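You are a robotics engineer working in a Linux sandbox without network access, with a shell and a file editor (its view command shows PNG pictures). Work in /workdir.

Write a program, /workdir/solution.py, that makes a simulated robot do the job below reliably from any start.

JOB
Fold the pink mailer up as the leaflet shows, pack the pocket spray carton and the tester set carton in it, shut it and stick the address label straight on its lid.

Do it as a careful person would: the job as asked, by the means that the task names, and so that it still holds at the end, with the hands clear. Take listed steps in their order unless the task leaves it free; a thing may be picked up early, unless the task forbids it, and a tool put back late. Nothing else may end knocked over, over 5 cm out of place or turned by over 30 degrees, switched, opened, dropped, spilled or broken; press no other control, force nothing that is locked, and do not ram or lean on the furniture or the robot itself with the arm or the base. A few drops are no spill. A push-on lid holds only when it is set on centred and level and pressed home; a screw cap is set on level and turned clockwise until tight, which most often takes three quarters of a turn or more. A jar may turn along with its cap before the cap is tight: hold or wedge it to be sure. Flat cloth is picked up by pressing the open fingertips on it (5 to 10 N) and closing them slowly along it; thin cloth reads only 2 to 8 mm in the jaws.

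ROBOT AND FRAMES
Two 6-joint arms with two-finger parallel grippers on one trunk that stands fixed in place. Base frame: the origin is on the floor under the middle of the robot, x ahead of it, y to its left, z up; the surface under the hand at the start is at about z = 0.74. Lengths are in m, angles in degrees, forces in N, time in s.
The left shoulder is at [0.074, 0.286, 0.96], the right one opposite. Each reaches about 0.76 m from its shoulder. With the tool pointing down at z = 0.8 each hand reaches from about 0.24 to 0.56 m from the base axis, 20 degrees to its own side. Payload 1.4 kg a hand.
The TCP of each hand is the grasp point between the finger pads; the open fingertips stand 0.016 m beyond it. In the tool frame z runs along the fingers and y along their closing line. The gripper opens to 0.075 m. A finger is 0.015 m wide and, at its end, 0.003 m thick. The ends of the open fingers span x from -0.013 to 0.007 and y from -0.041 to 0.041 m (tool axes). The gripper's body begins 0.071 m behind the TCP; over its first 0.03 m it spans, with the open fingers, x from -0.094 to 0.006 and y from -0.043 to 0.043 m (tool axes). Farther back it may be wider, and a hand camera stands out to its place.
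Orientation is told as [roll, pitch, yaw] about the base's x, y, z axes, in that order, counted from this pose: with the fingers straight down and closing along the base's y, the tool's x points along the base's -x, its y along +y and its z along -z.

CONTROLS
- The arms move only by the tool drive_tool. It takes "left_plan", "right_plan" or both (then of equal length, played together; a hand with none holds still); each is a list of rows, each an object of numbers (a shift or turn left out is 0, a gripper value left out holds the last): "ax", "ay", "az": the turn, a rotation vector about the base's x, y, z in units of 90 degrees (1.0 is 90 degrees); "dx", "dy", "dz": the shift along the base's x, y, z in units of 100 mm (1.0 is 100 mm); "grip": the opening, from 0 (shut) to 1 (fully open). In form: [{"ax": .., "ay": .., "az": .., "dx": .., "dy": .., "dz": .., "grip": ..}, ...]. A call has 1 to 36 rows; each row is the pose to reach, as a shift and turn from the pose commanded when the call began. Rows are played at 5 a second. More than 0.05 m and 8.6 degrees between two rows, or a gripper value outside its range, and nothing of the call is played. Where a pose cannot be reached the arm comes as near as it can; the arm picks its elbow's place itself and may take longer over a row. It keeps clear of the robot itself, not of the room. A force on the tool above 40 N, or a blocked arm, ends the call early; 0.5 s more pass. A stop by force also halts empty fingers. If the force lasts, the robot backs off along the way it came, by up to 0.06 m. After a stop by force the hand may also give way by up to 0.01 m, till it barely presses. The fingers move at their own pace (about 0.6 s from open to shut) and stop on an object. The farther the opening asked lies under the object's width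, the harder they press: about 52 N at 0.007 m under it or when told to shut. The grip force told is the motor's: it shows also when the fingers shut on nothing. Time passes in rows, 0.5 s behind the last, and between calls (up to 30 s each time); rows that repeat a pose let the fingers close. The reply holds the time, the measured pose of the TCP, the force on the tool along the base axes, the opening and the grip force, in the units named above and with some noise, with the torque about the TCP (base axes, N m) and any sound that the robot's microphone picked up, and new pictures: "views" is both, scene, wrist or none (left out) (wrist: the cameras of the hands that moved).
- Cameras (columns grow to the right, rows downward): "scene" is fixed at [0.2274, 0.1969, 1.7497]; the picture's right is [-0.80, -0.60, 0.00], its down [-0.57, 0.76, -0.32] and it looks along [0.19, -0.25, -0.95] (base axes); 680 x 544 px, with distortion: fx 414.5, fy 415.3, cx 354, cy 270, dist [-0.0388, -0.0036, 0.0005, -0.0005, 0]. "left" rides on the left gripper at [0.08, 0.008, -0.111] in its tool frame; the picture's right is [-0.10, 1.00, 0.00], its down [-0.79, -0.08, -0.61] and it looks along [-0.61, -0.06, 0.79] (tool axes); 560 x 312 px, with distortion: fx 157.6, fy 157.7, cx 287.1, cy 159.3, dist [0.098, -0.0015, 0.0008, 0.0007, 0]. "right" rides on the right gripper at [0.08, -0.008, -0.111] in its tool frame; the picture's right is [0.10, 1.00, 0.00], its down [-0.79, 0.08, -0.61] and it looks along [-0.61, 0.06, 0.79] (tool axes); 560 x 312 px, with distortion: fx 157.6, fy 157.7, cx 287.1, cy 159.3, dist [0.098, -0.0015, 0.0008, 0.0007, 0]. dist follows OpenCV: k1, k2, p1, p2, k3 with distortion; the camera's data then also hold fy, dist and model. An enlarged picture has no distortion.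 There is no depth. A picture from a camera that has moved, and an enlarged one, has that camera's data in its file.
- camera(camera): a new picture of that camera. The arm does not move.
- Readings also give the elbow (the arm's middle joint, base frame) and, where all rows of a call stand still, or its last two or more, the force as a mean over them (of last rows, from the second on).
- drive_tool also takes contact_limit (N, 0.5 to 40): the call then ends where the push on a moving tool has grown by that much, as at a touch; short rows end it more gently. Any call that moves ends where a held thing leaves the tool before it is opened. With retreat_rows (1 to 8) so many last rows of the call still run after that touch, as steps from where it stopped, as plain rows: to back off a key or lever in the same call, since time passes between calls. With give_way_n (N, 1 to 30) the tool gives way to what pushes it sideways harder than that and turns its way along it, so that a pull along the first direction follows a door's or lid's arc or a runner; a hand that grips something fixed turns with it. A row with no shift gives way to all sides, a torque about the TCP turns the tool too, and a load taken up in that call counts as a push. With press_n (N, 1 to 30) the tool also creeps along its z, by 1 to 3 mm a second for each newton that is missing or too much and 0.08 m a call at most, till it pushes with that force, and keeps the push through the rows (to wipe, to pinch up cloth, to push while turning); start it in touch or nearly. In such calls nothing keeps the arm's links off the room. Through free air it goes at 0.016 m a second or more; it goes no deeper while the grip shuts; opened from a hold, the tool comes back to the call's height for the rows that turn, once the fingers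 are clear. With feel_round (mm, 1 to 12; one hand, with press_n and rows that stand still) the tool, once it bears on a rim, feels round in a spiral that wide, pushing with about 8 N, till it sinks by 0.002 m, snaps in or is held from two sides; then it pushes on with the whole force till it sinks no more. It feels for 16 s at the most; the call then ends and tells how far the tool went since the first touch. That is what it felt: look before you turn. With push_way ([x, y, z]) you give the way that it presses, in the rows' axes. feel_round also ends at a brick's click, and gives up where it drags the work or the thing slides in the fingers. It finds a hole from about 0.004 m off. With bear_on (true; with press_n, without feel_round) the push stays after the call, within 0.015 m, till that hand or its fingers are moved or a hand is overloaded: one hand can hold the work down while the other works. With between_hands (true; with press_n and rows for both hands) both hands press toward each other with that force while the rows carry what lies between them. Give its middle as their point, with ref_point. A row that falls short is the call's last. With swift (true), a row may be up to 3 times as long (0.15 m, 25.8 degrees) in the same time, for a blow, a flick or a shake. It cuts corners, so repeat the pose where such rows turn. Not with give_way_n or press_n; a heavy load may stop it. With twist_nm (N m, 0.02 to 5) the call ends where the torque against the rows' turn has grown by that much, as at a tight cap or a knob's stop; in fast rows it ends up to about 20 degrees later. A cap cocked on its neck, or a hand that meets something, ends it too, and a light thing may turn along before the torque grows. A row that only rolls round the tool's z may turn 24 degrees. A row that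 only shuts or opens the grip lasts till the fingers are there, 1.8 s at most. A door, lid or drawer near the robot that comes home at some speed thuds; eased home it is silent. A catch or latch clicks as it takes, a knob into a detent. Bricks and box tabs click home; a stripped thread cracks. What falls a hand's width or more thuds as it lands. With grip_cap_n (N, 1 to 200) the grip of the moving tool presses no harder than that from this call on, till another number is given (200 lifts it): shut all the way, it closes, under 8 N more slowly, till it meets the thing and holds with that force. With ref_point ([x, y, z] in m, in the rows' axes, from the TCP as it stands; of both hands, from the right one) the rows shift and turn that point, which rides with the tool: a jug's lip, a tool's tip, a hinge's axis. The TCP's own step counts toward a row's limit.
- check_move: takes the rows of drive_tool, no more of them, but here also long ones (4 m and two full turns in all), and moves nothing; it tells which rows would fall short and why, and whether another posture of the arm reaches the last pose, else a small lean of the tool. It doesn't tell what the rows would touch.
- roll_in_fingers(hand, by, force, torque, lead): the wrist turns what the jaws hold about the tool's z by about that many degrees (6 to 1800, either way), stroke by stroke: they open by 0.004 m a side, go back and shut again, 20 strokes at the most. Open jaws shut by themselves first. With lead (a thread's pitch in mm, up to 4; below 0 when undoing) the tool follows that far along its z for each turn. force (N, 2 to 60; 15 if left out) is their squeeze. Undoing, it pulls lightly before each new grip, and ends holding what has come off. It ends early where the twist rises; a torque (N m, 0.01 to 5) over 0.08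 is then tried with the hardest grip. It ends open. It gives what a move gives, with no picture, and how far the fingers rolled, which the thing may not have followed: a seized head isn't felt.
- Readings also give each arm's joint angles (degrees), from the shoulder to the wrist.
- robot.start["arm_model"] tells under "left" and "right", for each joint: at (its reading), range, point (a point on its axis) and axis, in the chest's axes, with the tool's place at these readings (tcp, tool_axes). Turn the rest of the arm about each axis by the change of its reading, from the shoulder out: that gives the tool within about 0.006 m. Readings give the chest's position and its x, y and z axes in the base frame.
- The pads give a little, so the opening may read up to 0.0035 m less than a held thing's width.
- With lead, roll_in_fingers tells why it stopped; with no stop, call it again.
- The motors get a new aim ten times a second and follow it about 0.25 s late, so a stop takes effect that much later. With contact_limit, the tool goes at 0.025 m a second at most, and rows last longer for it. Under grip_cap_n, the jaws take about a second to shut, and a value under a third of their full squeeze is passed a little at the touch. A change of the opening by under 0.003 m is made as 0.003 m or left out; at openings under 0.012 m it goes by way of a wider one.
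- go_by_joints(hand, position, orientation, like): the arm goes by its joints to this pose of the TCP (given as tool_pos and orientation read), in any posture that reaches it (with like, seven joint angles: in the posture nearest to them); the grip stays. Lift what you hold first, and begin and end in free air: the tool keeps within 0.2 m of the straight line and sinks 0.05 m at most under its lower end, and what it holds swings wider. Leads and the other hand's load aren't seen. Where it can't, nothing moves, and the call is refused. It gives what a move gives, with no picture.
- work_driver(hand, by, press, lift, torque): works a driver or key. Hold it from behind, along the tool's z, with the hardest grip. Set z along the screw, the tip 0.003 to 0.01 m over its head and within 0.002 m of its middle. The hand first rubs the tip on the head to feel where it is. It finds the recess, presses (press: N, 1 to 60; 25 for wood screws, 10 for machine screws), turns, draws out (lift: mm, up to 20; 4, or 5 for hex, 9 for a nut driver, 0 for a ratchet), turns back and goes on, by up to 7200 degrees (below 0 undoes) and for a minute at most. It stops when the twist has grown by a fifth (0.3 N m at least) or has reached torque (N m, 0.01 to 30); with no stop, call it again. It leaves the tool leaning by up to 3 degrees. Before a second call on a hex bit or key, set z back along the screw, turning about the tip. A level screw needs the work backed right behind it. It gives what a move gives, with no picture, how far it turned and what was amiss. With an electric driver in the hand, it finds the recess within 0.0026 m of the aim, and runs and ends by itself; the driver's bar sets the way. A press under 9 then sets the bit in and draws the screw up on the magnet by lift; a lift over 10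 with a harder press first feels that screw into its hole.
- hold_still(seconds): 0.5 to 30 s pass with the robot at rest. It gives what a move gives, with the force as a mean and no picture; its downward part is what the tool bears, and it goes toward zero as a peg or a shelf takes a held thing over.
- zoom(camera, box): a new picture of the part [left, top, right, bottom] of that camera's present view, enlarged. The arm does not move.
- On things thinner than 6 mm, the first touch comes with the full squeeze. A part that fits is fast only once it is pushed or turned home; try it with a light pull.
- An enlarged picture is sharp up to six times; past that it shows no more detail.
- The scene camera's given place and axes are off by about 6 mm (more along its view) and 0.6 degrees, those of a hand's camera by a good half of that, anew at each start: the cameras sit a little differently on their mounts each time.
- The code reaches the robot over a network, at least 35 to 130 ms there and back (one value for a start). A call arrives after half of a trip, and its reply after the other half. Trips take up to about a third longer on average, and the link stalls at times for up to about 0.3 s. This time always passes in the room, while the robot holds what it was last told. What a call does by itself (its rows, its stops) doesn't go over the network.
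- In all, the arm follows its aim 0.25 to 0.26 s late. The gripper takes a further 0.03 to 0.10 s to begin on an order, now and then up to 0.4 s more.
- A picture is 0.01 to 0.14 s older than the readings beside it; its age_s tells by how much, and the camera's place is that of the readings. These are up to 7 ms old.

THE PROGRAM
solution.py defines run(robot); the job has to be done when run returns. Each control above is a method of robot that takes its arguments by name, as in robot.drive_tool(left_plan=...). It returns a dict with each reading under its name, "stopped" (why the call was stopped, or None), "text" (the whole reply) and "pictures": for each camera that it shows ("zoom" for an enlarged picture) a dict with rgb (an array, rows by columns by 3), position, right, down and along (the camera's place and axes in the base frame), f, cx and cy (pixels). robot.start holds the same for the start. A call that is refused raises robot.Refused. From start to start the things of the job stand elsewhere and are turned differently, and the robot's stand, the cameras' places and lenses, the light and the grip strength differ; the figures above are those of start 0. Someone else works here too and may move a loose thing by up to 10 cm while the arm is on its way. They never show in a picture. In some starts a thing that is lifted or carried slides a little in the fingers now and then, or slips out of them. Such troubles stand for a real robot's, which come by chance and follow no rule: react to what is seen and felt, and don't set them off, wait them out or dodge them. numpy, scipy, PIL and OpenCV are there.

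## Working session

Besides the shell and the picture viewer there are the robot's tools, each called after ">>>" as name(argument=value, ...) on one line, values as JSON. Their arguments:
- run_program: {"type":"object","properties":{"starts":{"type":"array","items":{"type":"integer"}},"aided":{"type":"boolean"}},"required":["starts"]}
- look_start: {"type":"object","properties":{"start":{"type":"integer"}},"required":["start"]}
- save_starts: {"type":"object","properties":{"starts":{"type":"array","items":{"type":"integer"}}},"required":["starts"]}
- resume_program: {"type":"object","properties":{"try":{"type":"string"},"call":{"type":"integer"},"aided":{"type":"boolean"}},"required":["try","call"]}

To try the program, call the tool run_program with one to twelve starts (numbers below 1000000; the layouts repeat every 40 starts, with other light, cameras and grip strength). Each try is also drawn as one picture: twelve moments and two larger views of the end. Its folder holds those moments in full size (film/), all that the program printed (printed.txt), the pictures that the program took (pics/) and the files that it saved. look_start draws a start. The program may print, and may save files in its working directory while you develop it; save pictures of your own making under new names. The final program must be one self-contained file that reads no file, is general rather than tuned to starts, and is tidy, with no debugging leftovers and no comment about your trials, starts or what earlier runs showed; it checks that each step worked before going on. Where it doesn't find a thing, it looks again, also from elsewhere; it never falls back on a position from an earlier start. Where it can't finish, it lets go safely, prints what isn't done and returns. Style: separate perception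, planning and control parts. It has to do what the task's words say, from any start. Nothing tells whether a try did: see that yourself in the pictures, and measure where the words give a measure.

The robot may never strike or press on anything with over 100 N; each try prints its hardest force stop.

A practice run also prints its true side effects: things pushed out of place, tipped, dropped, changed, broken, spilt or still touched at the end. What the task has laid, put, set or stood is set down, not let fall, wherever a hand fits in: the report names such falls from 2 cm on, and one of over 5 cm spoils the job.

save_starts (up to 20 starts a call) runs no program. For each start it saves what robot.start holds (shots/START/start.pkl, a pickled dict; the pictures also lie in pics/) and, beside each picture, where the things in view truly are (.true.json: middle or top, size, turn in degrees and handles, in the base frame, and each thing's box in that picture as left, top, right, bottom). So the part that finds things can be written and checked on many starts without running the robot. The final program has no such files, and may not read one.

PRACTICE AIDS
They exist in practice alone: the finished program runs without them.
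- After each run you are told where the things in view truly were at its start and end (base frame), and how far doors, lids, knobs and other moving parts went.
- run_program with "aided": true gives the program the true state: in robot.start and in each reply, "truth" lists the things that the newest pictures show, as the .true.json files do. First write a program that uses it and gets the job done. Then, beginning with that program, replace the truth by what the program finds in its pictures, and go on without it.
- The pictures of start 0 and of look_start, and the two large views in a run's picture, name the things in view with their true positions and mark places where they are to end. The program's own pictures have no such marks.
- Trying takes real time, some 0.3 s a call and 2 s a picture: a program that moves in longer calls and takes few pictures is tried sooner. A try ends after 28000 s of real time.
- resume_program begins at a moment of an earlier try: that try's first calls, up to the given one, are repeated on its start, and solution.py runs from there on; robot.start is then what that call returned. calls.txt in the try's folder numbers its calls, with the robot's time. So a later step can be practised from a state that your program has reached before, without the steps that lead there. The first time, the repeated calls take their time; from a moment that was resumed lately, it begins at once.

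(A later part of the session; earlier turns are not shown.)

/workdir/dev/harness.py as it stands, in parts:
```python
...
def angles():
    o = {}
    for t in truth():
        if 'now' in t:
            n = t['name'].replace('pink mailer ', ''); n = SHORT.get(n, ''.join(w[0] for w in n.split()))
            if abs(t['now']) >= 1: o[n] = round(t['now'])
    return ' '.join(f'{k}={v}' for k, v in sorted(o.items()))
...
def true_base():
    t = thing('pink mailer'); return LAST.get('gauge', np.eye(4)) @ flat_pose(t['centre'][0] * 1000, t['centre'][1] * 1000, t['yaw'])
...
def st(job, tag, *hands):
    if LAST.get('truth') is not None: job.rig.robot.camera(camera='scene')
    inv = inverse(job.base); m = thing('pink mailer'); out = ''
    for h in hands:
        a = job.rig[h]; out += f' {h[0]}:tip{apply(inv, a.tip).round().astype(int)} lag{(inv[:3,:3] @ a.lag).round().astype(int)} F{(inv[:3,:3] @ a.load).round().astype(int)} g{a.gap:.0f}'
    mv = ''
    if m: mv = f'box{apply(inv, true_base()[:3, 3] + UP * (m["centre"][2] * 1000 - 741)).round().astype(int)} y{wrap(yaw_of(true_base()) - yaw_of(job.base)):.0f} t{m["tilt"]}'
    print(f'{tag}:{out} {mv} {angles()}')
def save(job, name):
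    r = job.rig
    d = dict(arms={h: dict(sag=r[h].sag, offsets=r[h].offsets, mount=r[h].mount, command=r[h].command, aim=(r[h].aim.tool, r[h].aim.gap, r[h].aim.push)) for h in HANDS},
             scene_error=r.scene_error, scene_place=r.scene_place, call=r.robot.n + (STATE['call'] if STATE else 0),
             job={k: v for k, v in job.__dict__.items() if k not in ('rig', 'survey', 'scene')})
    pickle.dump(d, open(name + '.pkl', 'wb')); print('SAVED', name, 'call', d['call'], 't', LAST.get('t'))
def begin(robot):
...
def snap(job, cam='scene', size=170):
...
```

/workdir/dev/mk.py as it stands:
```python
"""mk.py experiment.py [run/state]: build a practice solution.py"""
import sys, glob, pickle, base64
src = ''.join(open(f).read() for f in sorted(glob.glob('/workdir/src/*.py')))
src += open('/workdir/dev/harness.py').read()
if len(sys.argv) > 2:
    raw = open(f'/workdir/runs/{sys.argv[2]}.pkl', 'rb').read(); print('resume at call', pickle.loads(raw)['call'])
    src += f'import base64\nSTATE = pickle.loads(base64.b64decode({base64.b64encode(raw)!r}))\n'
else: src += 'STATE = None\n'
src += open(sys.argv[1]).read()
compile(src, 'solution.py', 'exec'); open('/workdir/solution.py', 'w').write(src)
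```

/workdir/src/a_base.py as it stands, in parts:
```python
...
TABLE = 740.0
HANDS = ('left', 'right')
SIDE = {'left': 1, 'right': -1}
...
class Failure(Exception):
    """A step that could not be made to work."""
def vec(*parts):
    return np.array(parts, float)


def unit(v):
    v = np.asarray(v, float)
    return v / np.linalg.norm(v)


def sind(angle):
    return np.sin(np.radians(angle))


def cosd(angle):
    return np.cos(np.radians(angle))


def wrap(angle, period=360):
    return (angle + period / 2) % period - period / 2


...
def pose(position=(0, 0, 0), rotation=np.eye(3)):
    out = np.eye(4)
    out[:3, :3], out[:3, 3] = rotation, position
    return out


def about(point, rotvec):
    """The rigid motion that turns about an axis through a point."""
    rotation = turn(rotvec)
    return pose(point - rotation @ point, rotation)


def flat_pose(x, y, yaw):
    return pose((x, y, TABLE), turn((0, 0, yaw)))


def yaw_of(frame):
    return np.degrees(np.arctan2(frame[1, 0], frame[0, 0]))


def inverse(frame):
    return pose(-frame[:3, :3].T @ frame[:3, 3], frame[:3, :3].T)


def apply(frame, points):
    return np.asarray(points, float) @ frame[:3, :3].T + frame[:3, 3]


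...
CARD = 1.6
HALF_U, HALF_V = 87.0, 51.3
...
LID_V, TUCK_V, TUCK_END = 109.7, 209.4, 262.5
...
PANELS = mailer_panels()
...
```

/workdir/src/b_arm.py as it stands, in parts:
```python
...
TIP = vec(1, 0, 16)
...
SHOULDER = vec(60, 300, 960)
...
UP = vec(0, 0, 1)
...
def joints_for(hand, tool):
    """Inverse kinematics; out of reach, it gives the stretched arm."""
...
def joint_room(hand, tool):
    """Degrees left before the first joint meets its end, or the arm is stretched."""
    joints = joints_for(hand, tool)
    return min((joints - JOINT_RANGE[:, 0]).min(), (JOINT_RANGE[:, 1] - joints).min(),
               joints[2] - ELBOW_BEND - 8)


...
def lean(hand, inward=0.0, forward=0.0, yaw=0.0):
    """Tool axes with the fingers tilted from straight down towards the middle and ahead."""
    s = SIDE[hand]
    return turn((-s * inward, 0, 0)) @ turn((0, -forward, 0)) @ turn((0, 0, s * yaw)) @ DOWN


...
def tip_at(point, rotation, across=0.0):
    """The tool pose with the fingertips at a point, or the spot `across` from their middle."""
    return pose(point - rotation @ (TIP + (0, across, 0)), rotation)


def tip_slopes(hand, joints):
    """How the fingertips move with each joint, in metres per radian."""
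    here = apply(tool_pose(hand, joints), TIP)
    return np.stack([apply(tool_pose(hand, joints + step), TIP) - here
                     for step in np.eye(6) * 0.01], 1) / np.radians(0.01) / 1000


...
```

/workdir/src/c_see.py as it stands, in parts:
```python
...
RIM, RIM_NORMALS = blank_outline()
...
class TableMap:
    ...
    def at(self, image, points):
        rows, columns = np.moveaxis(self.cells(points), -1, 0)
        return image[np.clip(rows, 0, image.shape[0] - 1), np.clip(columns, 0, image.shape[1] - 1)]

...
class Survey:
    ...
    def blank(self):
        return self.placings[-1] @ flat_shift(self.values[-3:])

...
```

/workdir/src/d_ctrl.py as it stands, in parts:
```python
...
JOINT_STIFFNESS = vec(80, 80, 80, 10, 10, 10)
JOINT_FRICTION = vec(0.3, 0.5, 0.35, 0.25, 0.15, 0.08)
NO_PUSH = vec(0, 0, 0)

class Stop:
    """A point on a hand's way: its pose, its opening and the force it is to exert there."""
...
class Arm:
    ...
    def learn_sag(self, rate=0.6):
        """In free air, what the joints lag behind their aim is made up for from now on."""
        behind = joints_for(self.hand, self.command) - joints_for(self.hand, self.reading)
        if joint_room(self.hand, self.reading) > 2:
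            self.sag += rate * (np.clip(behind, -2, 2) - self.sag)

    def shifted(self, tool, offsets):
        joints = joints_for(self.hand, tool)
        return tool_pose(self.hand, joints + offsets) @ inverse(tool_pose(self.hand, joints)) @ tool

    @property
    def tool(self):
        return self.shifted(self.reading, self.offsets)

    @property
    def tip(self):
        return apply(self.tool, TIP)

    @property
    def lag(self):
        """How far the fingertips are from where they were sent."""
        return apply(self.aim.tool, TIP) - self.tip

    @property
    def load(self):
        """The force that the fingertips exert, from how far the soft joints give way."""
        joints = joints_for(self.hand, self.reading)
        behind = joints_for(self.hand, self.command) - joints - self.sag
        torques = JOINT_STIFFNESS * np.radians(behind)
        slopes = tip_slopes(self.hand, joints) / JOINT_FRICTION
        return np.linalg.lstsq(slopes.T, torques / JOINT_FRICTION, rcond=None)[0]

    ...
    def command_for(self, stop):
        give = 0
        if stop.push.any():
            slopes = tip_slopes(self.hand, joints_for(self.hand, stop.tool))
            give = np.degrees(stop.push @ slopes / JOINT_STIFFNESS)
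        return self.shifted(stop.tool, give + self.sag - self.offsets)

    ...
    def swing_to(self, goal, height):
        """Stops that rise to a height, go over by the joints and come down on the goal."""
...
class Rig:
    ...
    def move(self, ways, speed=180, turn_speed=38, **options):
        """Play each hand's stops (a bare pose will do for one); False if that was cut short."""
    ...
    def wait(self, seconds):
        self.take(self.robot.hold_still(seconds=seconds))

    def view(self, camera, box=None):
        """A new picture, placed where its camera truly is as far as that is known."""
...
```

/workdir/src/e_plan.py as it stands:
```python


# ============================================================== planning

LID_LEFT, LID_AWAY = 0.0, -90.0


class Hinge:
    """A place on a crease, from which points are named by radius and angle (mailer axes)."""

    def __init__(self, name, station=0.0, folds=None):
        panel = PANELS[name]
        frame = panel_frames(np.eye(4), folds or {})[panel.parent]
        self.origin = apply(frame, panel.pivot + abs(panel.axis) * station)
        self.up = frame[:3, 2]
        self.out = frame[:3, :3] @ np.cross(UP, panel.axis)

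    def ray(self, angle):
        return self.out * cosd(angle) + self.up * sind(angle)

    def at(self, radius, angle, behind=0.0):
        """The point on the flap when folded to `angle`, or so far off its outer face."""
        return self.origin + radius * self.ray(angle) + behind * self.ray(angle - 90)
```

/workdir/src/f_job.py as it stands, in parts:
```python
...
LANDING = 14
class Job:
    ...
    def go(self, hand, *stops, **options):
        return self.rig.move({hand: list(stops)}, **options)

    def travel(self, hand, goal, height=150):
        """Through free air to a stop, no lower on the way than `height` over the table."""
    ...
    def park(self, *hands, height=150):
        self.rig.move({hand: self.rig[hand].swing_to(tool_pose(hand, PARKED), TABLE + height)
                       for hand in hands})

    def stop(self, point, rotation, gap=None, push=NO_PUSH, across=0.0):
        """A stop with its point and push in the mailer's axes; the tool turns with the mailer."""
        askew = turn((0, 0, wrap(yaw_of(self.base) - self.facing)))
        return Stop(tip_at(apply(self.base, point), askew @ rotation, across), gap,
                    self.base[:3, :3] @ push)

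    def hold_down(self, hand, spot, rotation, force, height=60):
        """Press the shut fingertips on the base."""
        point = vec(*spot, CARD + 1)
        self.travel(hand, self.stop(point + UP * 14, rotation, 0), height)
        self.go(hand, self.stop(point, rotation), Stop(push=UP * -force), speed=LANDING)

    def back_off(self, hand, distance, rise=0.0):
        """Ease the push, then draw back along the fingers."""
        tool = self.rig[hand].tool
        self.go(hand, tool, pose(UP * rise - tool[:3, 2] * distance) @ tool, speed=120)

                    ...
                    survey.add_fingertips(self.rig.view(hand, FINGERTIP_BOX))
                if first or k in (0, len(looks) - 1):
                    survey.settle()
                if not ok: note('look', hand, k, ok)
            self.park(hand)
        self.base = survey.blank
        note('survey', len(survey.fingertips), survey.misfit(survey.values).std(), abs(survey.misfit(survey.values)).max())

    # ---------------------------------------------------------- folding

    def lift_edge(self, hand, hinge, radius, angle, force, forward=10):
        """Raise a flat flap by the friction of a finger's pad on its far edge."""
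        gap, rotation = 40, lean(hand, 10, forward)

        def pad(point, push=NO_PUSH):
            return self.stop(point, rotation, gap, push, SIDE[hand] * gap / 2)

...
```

```bash
cd /workdir && sed -n '/^def run/,$p' runs/008_start7/solution.py | cut -c1-220; cut -c1-170 runs/008_start7/printed.txt | tail -12; sed -n '/^def run/,$p' runs/013_start7/solution.py | sed -n 1,36p | cut -c1-200; cut -c1-150 runs/013_start7/printed.txt | tail -14
```

```text
def run(robot):
    r=Rig(robot); M=mailer(robot.start['truth'])
    def st(tag,h='right',side=1):
        print(tag,'tip',M.inv(r.p[h]+r.R[h]@(TIP+[0,side*(r.last[h+'_finger_gap']/2+0.0015),0])),'err',(M.R.T@(r.p[h]-r.cp[h])*1000).round(1),'rot',(M.R.T@np.degrees(rv(r.R[h]@r.cR[h].T))).round(1),'F',(M.R.T@r.F[h]).rou
    RL=frame(M.d(0.3,0.2,-1),x=[-1,1,0])
    RR=frame(M.d(0,0,-1),y=M.d(1,0,0)*-1)
    r.go(left=[(tcp(M(-40,0,60),RL),RL,0)],right=[(tcp(M(225,25,60),RR,1,-1),RR,1)])
    r.go(left=[(tcp(M(-40,0,-12),RL),RL,0)],step=0.01); st('L','left',0)
    RR=mat(M.d(0,1,0)*np.radians(10))@RR
    r.go(right=[(tcp(M(225,25,20),RR,1,-1),RR,1)]);st('a',side=-1)
    for k in range(8):
        r.go(right=[(r.cp['right']-[0,0,0.003],None,None)]);st('press',side=-1)
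        if r.p['right'][2]-r.cp['right'][2]>0.005: break
    r.zoom('right',[200,100,380,200])
    for k in range(4):
        r.go(right=[(r.cp['right']+M.d(-0.007,0,0),None,None)],step=0.003);st('in',side=-1)
    r.zoom('right',[200,100,380,200])
    for k in range(6):
        r.go(right=[(r.cp['right']+M.d(-0.002,0,0.004),None,None)],step=0.002);st('up',side=-1)
    r.zoom('right',[200,100,380,200]); st('end',side=-1)
press tip [224.6  26.4   0.5] err [-0.5  1.5  4.4] rot [ 0.2 -0.2 -0.2] F [ 1.7 -2.8  5.2] {'M': ([0.374, 0.026, 0.741], -110.0, 0)}
in tip [223.3  25.4   0.3] err [5.  0.4 3.8] rot [ 0.1 -0.8 -0. ] F [2.7 0.5 3.7] {'M': ([0.374, 0.026, 0.741], -110.0, 0)}
in tip [222.8  25.3   0.1] err [11.1  0.2  2.9] rot [ 0.1 -2.   0.1] F [ 3.4 -0.6  5.9] {'M': ([0.374, 0.026, 0.741], -110.0, 0)}
in tip [221.6  24.8   0. ] err [16.3 -0.3  1.9] rot [ 0.  -3.4  0.1] F [4.8 0.8 5.6] {'M': ([0.374, 0.026, 0.741], -110.0, 0)}
in tip [219.7  24.4   0.1] err [21.  -0.8  1.2] rot [ 0.  -4.6  0.3] F [4.9 1.1 4.7] {'M': ([0.374, 0.026, 0.741], -110.0, 0)}
up tip [207.5  23.2   0.6] err [11.6 -1.8 -0.9] rot [-0.1 -2.5  0.2] F [ 1.9 -1.5  1.4] {'M': ([0.374, 0.026, 0.741], -110.0, 0)}
up tip [207.   22.8   1.9] err [13.  -2.1 -3.7] rot [-0.3 -2.6  0. ] F [ 3.9 -0.2  0. ] {'M': ([0.374, 0.026, 0.741], -110.0, 0), 'row': 1}
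up tip [206.7  22.7   4.6] err [14.5 -2.1 -5.2] rot [-0.5 -3.   0. ] F [ 2.1  1.5 -1.4] {'M': ([0.374, 0.026, 0.741], -110.0, 0), 'row': 2}
up tip [206.7  22.8   7.4] err [16.5 -2.  -6.6] rot [-0.6 -3.3  0. ] F [3.2 1.1 0.6] {'M': ([0.374, 0.026, 0.741], -110.0, 0), 'riw': 1, 'rwt': 1, 'row': 2}
up tip [206.2  22.6  10.5] err [17.8 -2.3 -7.9] rot [-0.4 -3.9  0. ] F [ 3.2  1.6 -0.8] {'M': ([0.374, 0.026, 0.741], -110.0, 0), 'riw': 2, 'rwt': 2, 'row': 3}
up tip [205.6  22.4  15.2] err [19.1 -2.5 -7.4] rot [-0.3 -4.1  0. ] F [ 3.2  1.2 -0.1] {'M': ([0.374, 0.026, 0.741], -110.0, 0), 'riw': 3, 'rwt': 4, 'row': 4}
end tip [205.6  22.4  15.2] err [19.1 -2.5 -7.4] rot [-0.3 -4.1  0. ] F [ 3.2  1.2 -0.1] {'M': ([0.374, 0.026, 0.741], -110.0, 0), 'riw': 3, 'rwt': 4, 'row': 4}
def run(robot):
    r=Rig(robot); M=mailer(robot.start['truth'])
    def st(tag,h='right',side=1):
        print(tag,'tip',M.inv(r.p[h]+r.R[h]@(TIP+[0,side*(r.last[h+'_finger_gap']/2+0.0015),0])),'err',(M.R.T@(r.p[h]-r.cp[h])*1000).round(0),'F',(M.R.T@r.F[h]).round(0),{k:v for k,v in angles(r.last[
    RL=frame(M.d(0.7,-0.1,-1),x=M.d(-1,0,0))
    RR=frame(M.d(-0.7,0.2,-1),x=M.d(1,0,0))
    sd=-1 if (M.R.T@RR[:,1])[1]>0 else 1
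    print(ik('right',tcp(M(30,-120,0),RR,1,sd),RR),ik('left',tcp(M(15,35,0),RL),RL))
    r.go(left=[(tcp(M(15,35,60),RL),RL,0)],right=[(tcp(M(35,-122,60),RR,1,sd),RR,1)])
    r.go(left=[(tcp(M(15,35,18),RL),RL,0)],step=0.01);r.go(left=[(tcp(M(15,35,-25),RL),RL,0)],step=0.003); st('L','left',0)
    print([l for l in r.last['text'].split('\n') if not l.startswith(('left','right','chest'))]);r.cam('scene')
    def to(u,v,w,g=1,step=0.008,R=RR): r.go(right=[(tcp(M(u,v,w),R,g,sd),R,g)],step=step)
    to(35,-122,18,step=0.01);to(35,-122,2,step=0.002);st('down',side=sd)
    to(35,-100,4);st('in',side=sd)
    to(35,-85,4);st('in',side=sd)
    to(35,-85,10);st('up',side=sd)
    to(35,-85,16);st('up',side=sd)
    to(35,-85,25);st('up',side=sd)
    to(35,-85,35);st('up',side=sd)
    if angles(r.last['truth'])['fw']<3: return
    to(35,-125,35);st('back',side=sd)
    to(35,-100,15);st('in',side=sd)
    to(35,-70,30);st('in',side=sd)
    to(35,-45,40);st('in',side=sd)
    to(35,-125,40);st('back',side=sd)
    r.take(robot.hold_still(seconds=5));st('5s',side=sd)
    to(35,-100,25);to(35,-45,40);st('in',side=sd)
    to(35,-20,35);st('in',side=sd)
    to(35,-125,40);st('back',side=sd)
    r.take(robot.hold_still(seconds=5));st('5s',side=sd)
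    to(35,-100,30);to(35,-45,40);to(35,-20,35);to(35,-5,15);st('in',side=sd)
    to(35,-5,-2);st('in',side=sd)
    to(35,-45,45);to(35,-125,40);st('back',side=sd)
    r.take(robot.hold_still(seconds=5));st('5s',side=sd)
    r.take(robot.hold_still(seconds=15));st('30s',side=sd)
    print(angles(r.last['truth']))
[ 57.9751  28.5737 133.1863 -17.7512  87.6937 -16.2927] [ 32.1136  53.3279  81.7981  42.0618 125.1666 -75.2009]
L tip [15.2 36.4  6.3] err [-0.  1. 31.] F [-3. -3. 13.] {}
['time_s: 8.5']
down tip [  33.6 -121.3    6.5] err [-1.  1.  5.] F [ 2. -0.  5.] {}
in tip [  34.6 -113.4    6.6] err [ -1. -12.   1.] F [ 5. -5.  6.] {}
in tip [  35.3 -109.6    6.5] err [ -1. -23.  -0.] F [ 2. -4.  3.] {}
up tip [  37.3 -106.7    6.9] err [  1. -20.  -6.] F [ 1. -3. -1.] {}
up tip [  39.9 -103.8    9.6] err [  4. -17.  -8.] F [ 1. -2. -2.] {'fw': 2}
up tip [ 37.5 -92.6  22.5] err [ 2. -7. -3.] F [-0. -1. -2.] {'fw': 1}
up tip [ 35.1 -89.   33.2] err [ 0. -4. -2.] F [ 0. -0. -1.] {'fw': 1}
```

```bash
cd /workdir && cat > dev/x6.py <<'E'
def ang(job, k):
    job.rig.robot.camera(camera='scene'); return angles()
def run(robot):
    job = begin(robot); rig = job.rig
    job.hold_down('left', (0, 30), lean('left', 30, 10), 20)
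    hand = 'right'; hinge = Hinge('front', 40); radius = 58.4
    for tilt, fwd, force, down, speed in [(10, 0, 6, 3, 40), (10, 0, 11, 3, 40), (0, 0, 6, 3, 40), (0, 0, 11, 3, 40), (20, 0, 8, 3, 40), (10, 10, 8, 3, 40), (5, 0, 8, 6, 10)]:
        gap = 40; rotation = lean(hand, tilt, fwd)
        def pad(point, push=NO_PUSH): return job.stop(point, rotation, gap, push, SIDE[hand] * gap / 2)
        outside = hinge.at(radius + 9, 0) + UP * 0.5
        job.travel(hand, pad(outside + UP * 14), 15)
        job.go(hand, pad(outside), pad(outside, UP * -down), speed=LANDING)
        def where(): return apply(inverse(job.base) @ rig[hand].tool, TIP + (0, -20, 0))[1:], (job.base[:3, :3].T @ rig[hand].load)[1:]
        a = where()
        job.go(hand, pad(hinge.at(radius, 0), UP * -down - hinge.out * (force + down)), speed=20)
        b = where()
        job.go(hand, pad(hinge.at(radius, 0), - hinge.out * force), *(pad(hinge.at(radius, a), a / 8 * hinge.ray(a + 90) - force * hinge.ray(a)) for a in np.linspace(4, 14, 3)), speed=speed)
        print((tilt, fwd, force, down, speed), a[0], *b, *where(), ang(job, 'F'), apply(inverse(job.base), true_base()[:3, 3]))
        job.go(hand, pad(hinge.at(radius + 9, 15)), speed=80)
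E
python3 dev/mk.py dev/x6.py 030_start11/cal
```

```text
resume at call 41
```

>>> resume_program(try="030_start11", call=41, aided=true)

```text
start 11: the program ran to its end; ended at 157 s after 46 calls; force stops 0; side effects: order box is still touched; picture: runs/032_start11/film.png
truly, at the start (base frame, m): pink mailer middle [0.407, -0.054, 0.741], turned 8.0 degrees; pocket spray carton middle [0.256, 0.326, 0.749], turned 38.0 degrees; pink mailer inside top [0.406, -0.05, 0.742], turned 8.0 degrees; tester set carton middle [0.409, 0.368, 0.748], turned -105.0 degrees; address label middle [0.333, -0.275, 0.815], turned -90.0 degrees; pink mailer left front ear middle [0.313, -0.148, 0.741], turned to -0.0 degrees (shut 90.0, open 0.0); pink mailer left outer wall middle [0.292, -0.071, 0.741], turned to -0.0 degrees (shut 90.0, open 0.0); pink mailer left wall top middle [0.26, -0.076, 0.741], turned to -0.0 degrees (shut 90.0, open 0.0); label feeder middle [0.376, -0.275, 0.777], turned -90.0 degrees; pink mailer left inner wall middle [0.229, -0.08, 0.741], turned to -0.0 degrees (shut 90.0, open 0.0); pink mailer front wall middle [0.419, -0.133, 0.741], turned to -0.0 degrees (shut 90.0, open 0.0); pink mailer left back ear middle [0.29, 0.009, 0.741], turned to 0.0 degrees (shut 90.0, open 0.0); pink mailer left lid wing middle [0.286, 0.09, 0.741], turned to 0.0 degrees (shut 90.0, open 0.0); pink mailer tuck flap middle [0.373, 0.179, 0.741], turned to -0.0 degrees (shut 90.0, open 0.0); pink mailer lid middle [0.384, 0.104, 0.741], turned to -0.0 degrees (shut 90.0, open 0.0); pink mailer back wall middle [0.395, 0.026, 0.741], turned to -0.0 degrees (shut 90.0, open 0.0)
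truly, at the end (base frame, m): pink mailer middle [0.407, -0.049, 0.741], turned 10.0 degrees; pocket spray carton middle [0.256, 0.326, 0.749], turned 38.0 degrees; pink mailer inside top [0.407, -0.045, 0.742], turned 10.0 degrees; tester set carton middle [0.409, 0.368, 0.748], turned -105.0 degrees; address label middle [0.333, -0.275, 0.815], turned -90.0 degrees; pink mailer back wall middle [0.393, 0.03, 0.741], turned to 0.2 degrees (shut 90.0, open 0.0); pink mailer front wall middle [0.422, -0.128, 0.741], turned to -0.0 degrees (shut 90.0, open 0.0); pink mailer right front ear middle [0.526, -0.108, 0.741], turned to 0.1 degrees (shut 90.0, open 0.0); pink mailer right back ear middle [0.498, 0.048, 0.741], turned to 0.3 degrees (shut 90.0, open 0.0); pink mailer left back ear middle [0.288, 0.01, 0.741], turned to 0.0 degrees (shut 90.0, open 0.0); pink mailer right outer wall middle [0.522, -0.028, 0.741], turned to 0.2 degrees (shut 90.0, open 0.0); pink mailer left outer wall middle [0.293, -0.07, 0.741], turned to 0.4 degrees (shut 90.0, open 0.0); pink mailer lid middle [0.379, 0.108, 0.741], turned to -0.2 degrees (shut 90.0, open 0.0); pink mailer left front ear middle [0.317, -0.146, 0.741], turned to 0.0 degrees (shut 90.0, open 0.0); pink mailer right wall top middle [0.554, -0.022, 0.741], turned to -0.1 degrees (shut 90.0, open 0.0); pink mailer left wall top middle [0.261, -0.076, 0.742], turned to 0.1 degrees (shut 90.0, open 0.0)
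truly, parts that move: pink mailer left front ear turns from 90 (shut) to 0 (open) degrees: -0 at the start, -0 to -0 on the way, 0 at the end; pink mailer left outer wall turns from 90 (shut) to 0 (open) degrees: -0 at the start, -0 to 0.5 on the way, 0.4 at the end; pink mailer left wall top turns from 90 (shut) to 0 (open) degrees: -0 at the start, -0 to 0.1 on the way, 0.1 at the end; pink mailer left inner wall turns from 90 (shut) to 0 (open) degrees: -0 at the start, -0 to -0 on the way, -0 at the end; pink mailer front wall turns from 90 (shut) to 0 (open) degrees: -0 at the start, -0 to 8.4 on the way, -0 at the end; pink mailer left back ear turns from 90 (shut) to 0 (open) degrees: 0 at the start, 0 to 0 on the way, 0 at the end; pink mailer left lid wing turns from 90 (shut) to 0 (open) degrees: 0 at the start, 0 to 0 on the way, -0 at the end; pink mailer tuck flap turns from 90 (shut) to 0 (open) degrees: -0 at the start, -0 to -0 on the way, -0 at the end
(10, 0, 6, 3, 40) [-118.9   -1.6] [-104.1   -1. ] [ 8.4 -2.4] [-85.1  11.4] [1.7 2.6]  [ 0. -0.  0.]
(10, 0, 11, 3, 40) [-120.    -1.7] [-97.   -0.1] [12.1 -2.2] [-98.4   7.3] [9.1 2.3] F=7 [0.6 4.  0. ]
(0, 0, 6, 3, 40) [-120.2    0.4] [-99.3  -0.9] [ 7.4 -2.4] [-76.3  11.8] [0.5 1.8] F=1 [0.6 4.  0. ]
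(0, 0, 11, 3, 40) [-118.6    0.5] [-96.3  -0.8] [11.7 -2.3] [-97.5   7.2] [9.1 2.1] F=6 [0.7 5.  0. ]
(20, 0, 8, 3, 40) [-121.6   -1.4] [-98.3  -0.4] [ 8.5 -1.5] [-70.2  21. ] [0.8 0.9]  [0.7 5.  0. ]
(10, 10, 8, 3, 40) [-121.7   -0.2] [-98.1   0.5] [ 9.4 -2.7] [-64.6  20.8] [-0.1  0.7]  [0.7 5.  0. ]
(5, 0, 8, 6, 10) [-119.8   -2.4] [-96.2  -1.4] [11.7 -4.8] [-98.7   7.7] [6.3 2.6] F=8 [0.7 5.  0. ]
```

```bash
cd /workdir && cat > dev/x6.py <<'E'
def ang(job, k):
    job.rig.robot.camera(camera='scene'); return angles()
def lift(job, hand, hinge, radius, tilt, fwd, force, steps, down=3, ft=3):
    rig = job.rig; gap = 40; rotation = lean(hand, tilt, fwd)
    def pad(point, push=NO_PUSH): return job.stop(point, rotation, gap, push, SIDE[hand] * gap / 2)
    outside = hinge.at(radius + 9, 0) + UP * 0.5
    job.travel(hand, pad(outside + UP * 14), 15)
    job.go(hand, pad(outside), pad(outside, UP * -down), speed=LANDING)
    def where(): return apply(inverse(job.base) @ rig[hand].tool, TIP + (0, SIDE[hand] * 20, 0))[1:], (job.base[:3, :3].T @ rig[hand].load)[1:]
    job.go(hand, pad(hinge.at(radius, 0), UP * -down - hinge.out * (force + down)), speed=20)
    print((tilt, fwd, force), *where())
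    for a in steps:
        job.go(hand, pad(hinge.at(radius, a), min(ft, a / 3) * hinge.ray(a + 90) - force * hinge.ray(a)), speed=40)
        print('  ', a, *where(), ang(job, 'F'), apply(inverse(job.base), true_base()[:3, 3])[:2])
    job.go(hand, pad(hinge.at(radius + 3, a)), pad(hinge.at(radius + 15, a)), speed=80)
    print('   free', ang(job, 'F'))
def run(robot):
    job = begin(robot); rig = job.rig
    job.hold_down('right', (0, -20), lean('right', 30), 16)
    for tilt, force in ((0, 3), (5, 6), (10, 4)):
        lift(job, 'left', Hinge('back'), 211.2, tilt, 0, force, (3, 10), ft=0.7)
    job.back_off('right', 20); job.travel('right', job.stop(vec(0, -110, 60), lean('right', 10)), 60)
    job.hold_down('left', (0, 30), lean('left', 30, 10), 22)
    job.go('left', Stop(push=job.base[:3, :3] @ vec(0, -5, -22)))
    lift(job, 'right', Hinge('front', 40), 58.4, 5, 0, 12, (3, 8, 14, 20, 28, 36, 48, 60))
E
python3 dev/mk.py dev/x6.py 030_start11/cal
```

```text
resume at call 41
```

>>> resume_program(try="030_start11", call=41, aided=true)

```text
start 11: the program ran to its end; ended at 152 s after 57 calls; force stops 0; side effects: order box is still touched; picture: runs/033_start11/film.png
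truly, at the start (base frame, m): pink mailer middle [0.407, -0.054, 0.741], turned 8.0 degrees; pocket spray carton middle [0.256, 0.326, 0.749], turned 38.0 degrees; pink mailer inside top [0.406, -0.05, 0.742], turned 8.0 degrees; tester set carton middle [0.409, 0.368, 0.748], turned -105.0 degrees; address label middle [0.333, -0.275, 0.815], turned -90.0 degrees; pink mailer left front ear middle [0.313, -0.148, 0.741], turned to -0.0 degrees (shut 90.0, open 0.0); pink mailer left outer wall middle [0.292, -0.071, 0.741], turned to -0.0 degrees (shut 90.0, open 0.0); pink mailer left wall top middle [0.26, -0.076, 0.741], turned to -0.0 degrees (shut 90.0, open 0.0); label feeder middle [0.376, -0.275, 0.777], turned -90.0 degrees; pink mailer left inner wall middle [0.229, -0.08, 0.741], turned to -0.0 degrees (shut 90.0, open 0.0); pink mailer front wall middle [0.419, -0.133, 0.741], turned to -0.0 degrees (shut 90.0, open 0.0); pink mailer left back ear middle [0.29, 0.009, 0.741], turned to 0.0 degrees (shut 90.0, open 0.0); pink mailer left lid wing middle [0.286, 0.09, 0.741], turned to 0.0 degrees (shut 90.0, open 0.0); pink mailer tuck flap middle [0.373, 0.179, 0.741], turned to -0.0 degrees (shut 90.0, open 0.0); pink mailer lid middle [0.384, 0.104, 0.741], turned to -0.0 degrees (shut 90.0, open 0.0); pink mailer back wall middle [0.395, 0.026, 0.741], turned to -0.0 degrees (shut 90.0, open 0.0)
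truly, at the end (base frame, m): pink mailer middle [0.408, -0.055, 0.741], turned 9.0 degrees; pocket spray carton middle [0.256, 0.326, 0.749], turned 38.0 degrees; pink mailer inside top [0.407, -0.051, 0.742], turned 9.0 degrees; tester set carton middle [0.409, 0.368, 0.748], turned -105.0 degrees; address label middle [0.333, -0.275, 0.815], turned -90.0 degrees; pink mailer back wall middle [0.396, 0.025, 0.741], turned to 0.0 degrees (shut 90.0, open 0.0); pink mailer front wall middle [0.419, -0.134, 0.743], turned to 3.9 degrees (shut 90.0, open 0.0); pink mailer right front ear middle [0.525, -0.117, 0.743], turned to 0.0 degrees (shut 90.0, open 0.0); pink mailer right back ear middle [0.501, 0.039, 0.741], turned to 0.0 degrees (shut 90.0, open 0.0); pink mailer left back ear middle [0.291, 0.008, 0.741], turned to 0.0 degrees (shut 90.0, open 0.0); pink mailer lid middle [0.384, 0.103, 0.741], turned to -0.0 degrees (shut 90.0, open 0.0); pink mailer right outer wall middle [0.523, -0.038, 0.741], turned to 0.0 degrees (shut 90.0, open 0.0); pink mailer left outer wall middle [0.292, -0.072, 0.741], turned to 0.0 degrees (shut 90.0, open 0.0); pink mailer right wall top middle [0.554, -0.033, 0.741], turned to -0.0 degrees (shut 90.0, open 0.0); pink mailer left wall top middle [0.261, -0.077, 0.741], turned to -0.0 degrees (shut 90.0, open 0.0); pink mailer right lid wing middle [0.482, 0.118, 0.741], turned to 0.0 degrees (shut 90.0, open 0.0)
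truly, parts that move: pink mailer left front ear turns from 90 (shut) to 0 (open) degrees: -0 at the start, -0 to -0 on the way, 0 at the end; pink mailer left outer wall turns from 90 (shut) to 0 (open) degrees: -0 at the start, -0 to -0 on the way, 0 at the end; pink mailer left wall top turns from 90 (shut) to 0 (open) degrees: -0 at the start, -0 to -0 on the way, -0 at the end; pink mailer left inner wall turns from 90 (shut) to 0 (open) degrees: -0 at the start, -0 to -0 on the way, -0 at the end; pink mailer front wall turns from 90 (shut) to 0 (open) degrees: -0 at the start, -0 to 17.8 on the way, 3.9 at the end; pink mailer left back ear turns from 90 (shut) to 0 (open) degrees: 0 at the start, 0 to 0 on the way, 0 at the end; pink mailer left lid wing turns from 90 (shut) to 0 (open) degrees: 0 at the start, 0 to 0 on the way, 0 at the end; pink mailer tuck flap turns from 90 (shut) to 0 (open) degrees: -0 at the start, -0 to 1.7 on the way, 1.1 at the end
(0, 0, 3) [259.4   1. ] [-6.  -3.3]
   3 [251.8  12.7] [-1.8  0.2]  [ 0. -0.]
   10 [244.7  35.8] [-0.3  1.6]  [ 0. -0.]
   free 
(5, 0, 6) [257.8  -0.4] [-8.8 -2.7]
   3 [259.4   7.8] [-5.8  2.3] B=1 L=1 [ 0. -0.]
   10 [256.4  34.1] [-5.6  1.4] B=5 L=6 T=2 [ 0. -0.]
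   free T=1
(10, 0, 4) [258.2  -0.1] [-6.5 -2.5]
   3 [259.4   8.8] [-3.1  2.5] B=2 L=2 T=1 [ 0. -0.]
   10 [256.7  33. ] [-3.3  2.6] B=6 L=5 T=1 [ 0. -0.]
   free T=1
(5, 0, 12) [-102.1   -1. ] [13.7 -2.2]
   3 [-104.1    2.2] [11.   0.9] F=2 [-0.1 -1. ]
   8 [-103.5    5.9] [10.8  2.1] F=6 [-0.1 -1. ]
   14 [-102.8   10.9] [11.2  1.5] F=11 [-0.1 -1. ]
   20 [-102.4   12.6] [11.4  1.7] F=12 [ 0.9 -1.1]
   28 [-101.5   16.3] [11.2  1.5] F=16 [ 0.9 -1.1]
   36 [-100.8   18. ] [11.   1.8] F=18 [ 0.9 -1.1]
   48 [-37.6  28.3] [-0.8  1.4] F=4 [ 0.9 -1.1]
   60 [-36.7  31.9] [-0.1 -0.2] F=4 [ 0.9 -1.1]
   free F=4
```

```bash
cd /workdir && cat > dev/ed.py <<'E'
def sub(f,a,b):
    f='/workdir/src/'+f if '/' not in f else f
    s=open(f).read(); assert s.count(a)==1,(f,a,s.count(a)); open(f,'w').write(s.replace(a,b))
def cut(f,a,b,new=''):
    """replace from marker a up to marker b (None: end of file)"""
    f='/workdir/src/'+f if '/' not in f else f
    s=open(f).read(); assert s.count(a)==1,(f,a,s.count(a)); i=s.index(a); j=len(s) if b is None else s.index(b,i+1)
    open(f,'w').write(s[:i]+new+s[j:])
def add(f,new): open('/workdir/src/'+f,'a').write(new)
E
cat > /tmp/e.py <<'E'
exec(open('/workdir/dev/ed.py').read())
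sub('d_ctrl.py','NO_PUSH = vec(0, 0, 0)','UNSEEN_GIVE = 0.12\nNO_PUSH = vec(0, 0, 0)')
sub('d_ctrl.py','''    @property
    def tool(self):
        return self.shifted(self.reading, self.offsets)
''','''    @property
    def give(self):
        """How far the joints lie behind their command because of a load."""
        return joints_for(self.hand, self.command) - joints_for(self.hand, self.reading) - self.sag

    @property
    def tool(self):
        return self.shifted(self.reading, self.offsets - UNSEEN_GIVE * self.give)
''')
cut('d_ctrl.py',"        joints = joints_for(self.hand, self.reading)\n        behind","        return np.linalg.lstsq",'''        torques = JOINT_STIFFNESS * np.radians(self.give)
        slopes = tip_slopes(self.hand, joints_for(self.hand, self.reading)) / JOINT_FRICTION
''')
sub('d_ctrl.py','give = np.degrees(stop.push @ slopes / JOINT_STIFFNESS)','give = np.degrees(stop.push @ slopes / JOINT_STIFFNESS) * (1 + UNSEEN_GIVE)')
cut('d_ctrl.py',"        behind = joints_for(self.hand, self.command) - joints_for(self.hand, self.reading)\n","    def shifted",'''        if joint_room(self.hand, self.reading) > 2:
            self.sag = np.clip(self.sag + rate * self.give, -2, 2)

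''')
add('e_plan.py','''

BLANK_MIDDLE = vec(0, 41, 0)


def pressing_spots():
    """Spots well inside the flat blank."""
    grid = np.array([(u, v, CARD + 1) for u in range(-180, 181, 20) for v in range(-80, 241, 20)])
    inside = np.any([[cv2.pointPolygonTest(panel.outline[:, :2].astype(np.float32), spot[:2], False) >= 0
                      for spot in grid] for panel in PANELS.values()], 0)
    inset = np.linalg.norm(grid[:, None] - RIM, axis=2).min(1)
    return grid[inside & (inset > 24)]


def pressing_tool(hand, point):
    """The tool pose for pressing on a point of the table; it tilts ahead to reach far ones."""
    far = np.linalg.norm((point - SHOULDER * (1, SIDE[hand], 1))[:2])
    return tip_at(point, lean(hand, 22, np.clip((far - 400) / 6, 0, 30)))


def between(start, goal, part):
    """A pose of the flat blank on the way between two others."""
    here, there = apply(start, BLANK_MIDDLE), apply(goal, BLANK_MIDDLE)
    return (pose((there - here) * part)
            @ about(here, UP * wrap(yaw_of(goal) - yaw_of(start)) * part) @ start)


def plan_drag(start, goal):
    """Two spots to press on, and as much of the way to the goal as both hands can follow."""
    spots = pressing_spots()
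    path = [between(start, goal, part) for part in np.linspace(0, 1, 19)]
    places = np.array([apply(base, spots) for base in path])
    room = {hand: np.array([[min(joint_room(hand, pressing_tool(hand, point)), (point[0] - 250) / 4)
                             for point in step] for step in places]) for hand in HANDS}
    apart = places[:, :, None, 1] - places[:, None, :, 1]
    ease = np.minimum(np.minimum(room['left'][:, :, None], room['right'][:, None, :]) - 6,
                      (apart - 90) / 4)
    ease = np.minimum.accumulate(ease, 0)
    span = np.linalg.norm(spots[:, None] - spots, axis=2)
    off_centre = np.linalg.norm((spots[:, None] + spots) / 2 - BLANK_MIDDLE, axis=2)
    steps = (ease > 0).sum(0) * (span > 150)
    score = steps + np.minimum(span, 260) / 30 - off_centre / 60 + np.clip(ease[-1], 0, 10) / 10
    left, right = np.unravel_index(np.where(steps > 1, score, -99).argmax(), score.shape)
    if steps[left, right] < 2:
        raise Failure('the blank lies out of reach')
    return {'left': spots[left], 'right': spots[right]}, path[:steps[left, right]]
''')
cut('f_job.py','    # ---------------------------------------------------------- folding',None,'''    # ---------------------------------------------------------- placing

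    def drag(self, goal):
        """Press both hands on the flat blank and draw it towards a pose."""
        force = 13
        spots, path = plan_drag(self.base, goal)
        places = {hand: [apply(base, spots[hand]) for base in path] for hand in HANDS}
        tools = {hand: [pressing_tool(hand, point) for point in places[hand]] for hand in HANDS}
        self.rig.move({hand: [Stop(tool, 0) for tool in self.rig[hand].swing_to(
            pose(UP * 16) @ tools[hand][0], TABLE + 100)] for hand in HANDS})
        self.rig.move({hand: [tools[hand][0], Stop(push=UP * -force)] for hand in HANDS},
                      speed=LANDING)
        ways = {}
        for hand in HANDS:
            steps = np.diff(places[hand], axis=0)
            pull = steps.sum(0)
            ways[hand] = [Stop(tool, push=force * (0.5 * unit(step) - UP))
                          for tool, step in zip(tools[hand][1:], steps)] + [Stop(push=UP * -force)]
        self.rig.move(ways, speed=70)
        self.rig.move({hand: [self.rig[hand].tool, pose(UP * 30) @ self.rig[hand].tool]
                       for hand in HANDS}, speed=80)

    # ---------------------------------------------------------- folding

    def lift_edge(self, hand, hinge, radius, angle, force, tilt, moment, hold=0, gap=40):
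        """Raise a flap that lies on the table by a finger's pad set against its far edge."""
        rotation = lean(hand, tilt)

        def pad(point, push=NO_PUSH):
            return self.stop(point, rotation, gap, push, SIDE[hand] * gap / 2)

        def raised(a):
            lift = moment * min(1, a / 18) / radius / cosd(a) - force * sind(a) / cosd(a)
            return pad(hinge.at(radius, a), UP * lift - hinge.out * force)

        outside = hinge.at(radius + 9, 0) + UP * 0.5
        self.travel(hand, pad(outside + UP * 14), 50)
        self.go(hand, pad(outside), pad(outside, UP * -3), speed=LANDING)
        self.go(hand, pad(hinge.at(radius, 0), UP * -3 - hinge.out * (force + 2)), speed=20)
        self.go(hand, *map(raised, np.linspace(0, angle, 6)), speed=50)
        st(self, 'lifted', hand)
        if hold:
            self.rig.wait(hold)
        self.go(hand, pad(hinge.at(radius + 2, angle * 0.7)), pad(hinge.at(radius + 12, angle * 0.5)), speed=80)
        st(self, 'let go', hand)

    def raise_back_wall(self):
        hinge = Hinge('back')
        self.hold_down('right', (0, -20), lean('right', 30), 18)
        self.lift_edge('left', hinge, TUCK_END - HALF_V, 18, 6, 6, 220, 2)
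        self.lift_edge('left', hinge, TUCK_END - HALF_V, 50, 3, 25, 220)

        def tip(radius, angle, inward, behind=4, moment=230):
            return self.stop(hinge.at(radius, angle, behind), lean('left', inward), 0,
                             hinge.ray(angle + 90) * moment / radius)

        self.go('left', tip(240, 15, 40, 0, 0), tip(225, 10, 50, 0, 0))
        self.go('left', tip(185, 10, 50, 0, 0), *(tip(185, a, 50) for a in range(20, 77, 14)), speed=100)
        st(self, 'up', 'left')
        self.go('left', tip(100, 84, 55), tip(46, 90, 55), speed=100)
        st(self, 'down', 'left')
        self.go('left', *(tip(46, a, 50) for a in range(100, 121, 10)), speed=40)
        st(self, '120', 'left', 'right'); snap(self)
        self.back_off('right', 200)
        st(self, 'off', 'left')
        self.go('left', *(tip(46, a, 45) for a in range(130, 156, 8)), speed=40)
        st(self, '154', 'left'); snap(self)
        self.rig.wait(20)
        self.go('left', *(tip(46, a, 50, moment=m) for a, m in ((140, 150), (120, 70), (100, 0), (75, 0))),
                tip(80, 50, 50, moment=0), speed=60)
        st(self, 'free', 'left'); snap(self)
''')
E
python3 /tmp/e.py; cat > dev/x5.py <<'E'
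def run(robot):
    job = begin(robot)
    t = time.process_time(); job.drag(flat_pose(400, -15, 0)); print('cpu', time.process_time() - t)
    job.rig.view('scene'); job.base = true_base(); print(job.base[:3, 3], yaw_of(job.base))
    job.park('left', 'right'); save(job, 'placed')
    job.raise_back_wall()
    save(job, 'back')
E
python3 dev/mk.py dev/x5.py 030_start11/cal
```

```text
resume at call 41
```

>>> resume_program(try="030_start11", call=41, aided=true)

```text
start 11: the program ran to its end; ended at 186 s after 42 calls; force stops 0; side effects: none; picture: runs/034_start11/film.png
truly, at the start (base frame, m): pink mailer middle [0.407, -0.054, 0.741], turned 8.0 degrees; pocket spray carton middle [0.256, 0.326, 0.749], turned 38.0 degrees; pink mailer inside top [0.406, -0.05, 0.742], turned 8.0 degrees; tester set carton middle [0.409, 0.368, 0.748], turned -105.0 degrees; address label middle [0.333, -0.275, 0.815], turned -90.0 degrees; pink mailer left front ear middle [0.313, -0.148, 0.741], turned to -0.0 degrees (shut 90.0, open 0.0); pink mailer left outer wall middle [0.292, -0.071, 0.741], turned to -0.0 degrees (shut 90.0, open 0.0); pink mailer left wall top middle [0.26, -0.076, 0.741], turned to -0.0 degrees (shut 90.0, open 0.0); label feeder middle [0.376, -0.275, 0.777], turned -90.0 degrees; pink mailer left inner wall middle [0.229, -0.08, 0.741], turned to -0.0 degrees (shut 90.0, open 0.0); pink mailer front wall middle [0.419, -0.133, 0.741], turned to -0.0 degrees (shut 90.0, open 0.0); pink mailer left back ear middle [0.29, 0.009, 0.741], turned to 0.0 degrees (shut 90.0, open 0.0); pink mailer left lid wing middle [0.286, 0.09, 0.741], turned to 0.0 degrees (shut 90.0, open 0.0); pink mailer tuck flap middle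 [0.373, 0.179, 0.741], turned to -0.0 degrees (shut 90.0, open 0.0); pink mailer lid middle [0.384, 0.104, 0.741], turned to -0.0 degrees (shut 90.0, open 0.0); pink mailer back wall middle [0.395, 0.026, 0.741], turned to -0.0 degrees (shut 90.0, open 0.0)
truly, at the end (base frame, m): pink mailer middle [0.402, -0.004, 0.741], turned 2.0 degrees; pocket spray carton middle [0.256, 0.326, 0.749], turned 38.0 degrees; pink mailer inside top [0.402, 0.0, 0.743], turned 2.0 degrees; tester set carton middle [0.409, 0.368, 0.748], turned -105.0 degrees; address label middle [0.333, -0.275, 0.815], turned -90.0 degrees; pink mailer back wall middle [0.399, 0.077, 0.741], turned to 0.2 degrees (shut 90.0, open 0.0); pink mailer lid middle [0.396, 0.156, 0.741], turned to -0.4 degrees (shut 90.0, open 0.0); pink mailer right lid wing middle [0.495, 0.16, 0.742], turned to 1.0 degrees (shut 90.0, open 0.0); pink mailer left lid wing middle [0.297, 0.153, 0.742], turned to 0.9 degrees (shut 90.0, open 0.0); pink mailer right back ear middle [0.506, 0.079, 0.741], turned to 0.3 degrees (shut 90.0, open 0.0); pink mailer left back ear middle [0.293, 0.071, 0.741], turned to 0.3 degrees (shut 90.0, open 0.0); pink mailer tuck flap middle [0.393, 0.231, 0.741], turned to 0.3 degrees (shut 90.0, open 0.0); pink mailer right outer wall middle [0.519, 0.0, 0.741], turned to 0.0 degrees (shut 90.0, open 0.0); pink mailer left outer wall middle [0.286, -0.008, 0.741], turned to 0.1 degrees (shut 90.0, open 0.0); pink mailer front wall middle [0.405, -0.084, 0.741], turned to 0.1 degrees (shut 90.0, open 0.0); pink mailer right wall top middle [0.551, 0.002, 0.741], turned to -0.0 degrees (shut 90.0, open 0.0)
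truly, parts that move: pink mailer left front ear turns from 90 (shut) to 0 (open) degrees: -0 at the start, -0 to 0.1 on the way, 0.1 at the end; pink mailer left outer wall turns from 90 (shut) to 0 (open) degrees: -0 at the start, -0 to 0.2 on the way, 0.1 at the end; pink mailer left wall top turns from 90 (shut) to 0 (open) degrees: -0 at the start, -0 to -0 on the way, -0 at the end; pink mailer left inner wall turns from 90 (shut) to 0 (open) degrees: -0 at the start, -0 to -0 on the way, -0 at the end; pink mailer front wall turns from 90 (shut) to 0 (open) degrees: -0 at the start, -0 to 0.1 on the way, 0.1 at the end; pink mailer left back ear turns from 90 (shut) to 0 (open) degrees: 0 at the start, 0 to 0.3 on the way, 0.3 at the end; pink mailer left lid wing turns from 90 (shut) to 0 (open) degrees: 0 at the start, 0 to 1 on the way, 0.9 at the end; pink mailer tuck flap turns from 90 (shut) to 0 (open) degrees: -0 at the start, -0 to 4.9 on the way, 0.3 at the end
cpu 3.6884717149999995
[398.1 -15.1 740. ] 0.712393736791239
SAVED placed call 49 t 110.7
lifted: l:tip[  3 232  66] lag[-3  1  3] F[ 0 -6  0] g40 box[0 0 0] y0 t0 B=8 L=12 T=5 llw=1 rlw=1
let go: l:tip[  2 251  41] lag[-2  1 -3] F[-1  0 -1] g40 box[0 0 0] y0 t0 rlw=1
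lifted: l:tip[ -2 156 167] lag[ 2 13  4] F[1 1 1] g40 box[0 0 0] y0 t0 
let go: l:tip[  3 233 105] lag[-3  2 -1] F[0 1 0] g40 box[0 0 0] y0 t0 
up: l:tip[ -3  97 179] lag[3 3 0] F[ 1 -1  0] g0 box[0 0 0] y0 t0 
down: l:tip[-3 42 60] lag[  3  14 -13] F[1 0 0] g0 box[0 0 0] y0 t0 
120: l:tip[-3 22 44] lag[ 3  9 -1] F[ 0  0 -1] g0 r:tip[  1 -18   5] lag[-1 -2 -3] F[  0   0 -19] g0 box[0 0 0] y0 t0 
off: l:tip[-3 22 44] lag[ 3  9 -1] F[ 0  0 -1] g0 box[0 0 0] y0 t0 
154: l:tip[-6 14 12] lag[ 6 -2 13] F[ 0  0 -1] g0 box[0 0 0] y0 t0 
free: l:tip[  0 105  56] lag[0 1 3] F[0 1 1] g0 box[0 0 0] y0 t0 rlw=1
SAVED back call 83 t 184.9
```

```bash
cd /workdir && cat > /tmp/e.py <<'E'
exec(open('/workdir/dev/ed.py').read())
sub('f_job.py','TUCK_END - HALF_V, 18, 6, 6, 220, 2)','TUCK_END - HALF_V, 36, 5.5, 6, 220, 2)')
sub('f_job.py',"lift = moment * min(1, a / 18) / radius / cosd(a) - force * sind(a) / cosd(a)\n            return pad(hinge.at(radius, a), UP * lift - hinge.out * force)",
"lift = moment * min(1, a / 18) / radius\n            return pad(hinge.at(radius, a), lift * hinge.ray(a + 90) - force * hinge.ray(a))")
sub('d_ctrl.py','UNSEEN_GIVE = 0.12','UNSEEN_GIVE = 0.1')
E
python3 /tmp/e.py; cat > dev/x5.py <<'E'
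def run(robot):
    job = begin(robot)
    job.raise_back_wall()
    save(job, 'back')
E
python3 dev/mk.py dev/x5.py 034_start11/placed
```

```text
resume at call 49
```

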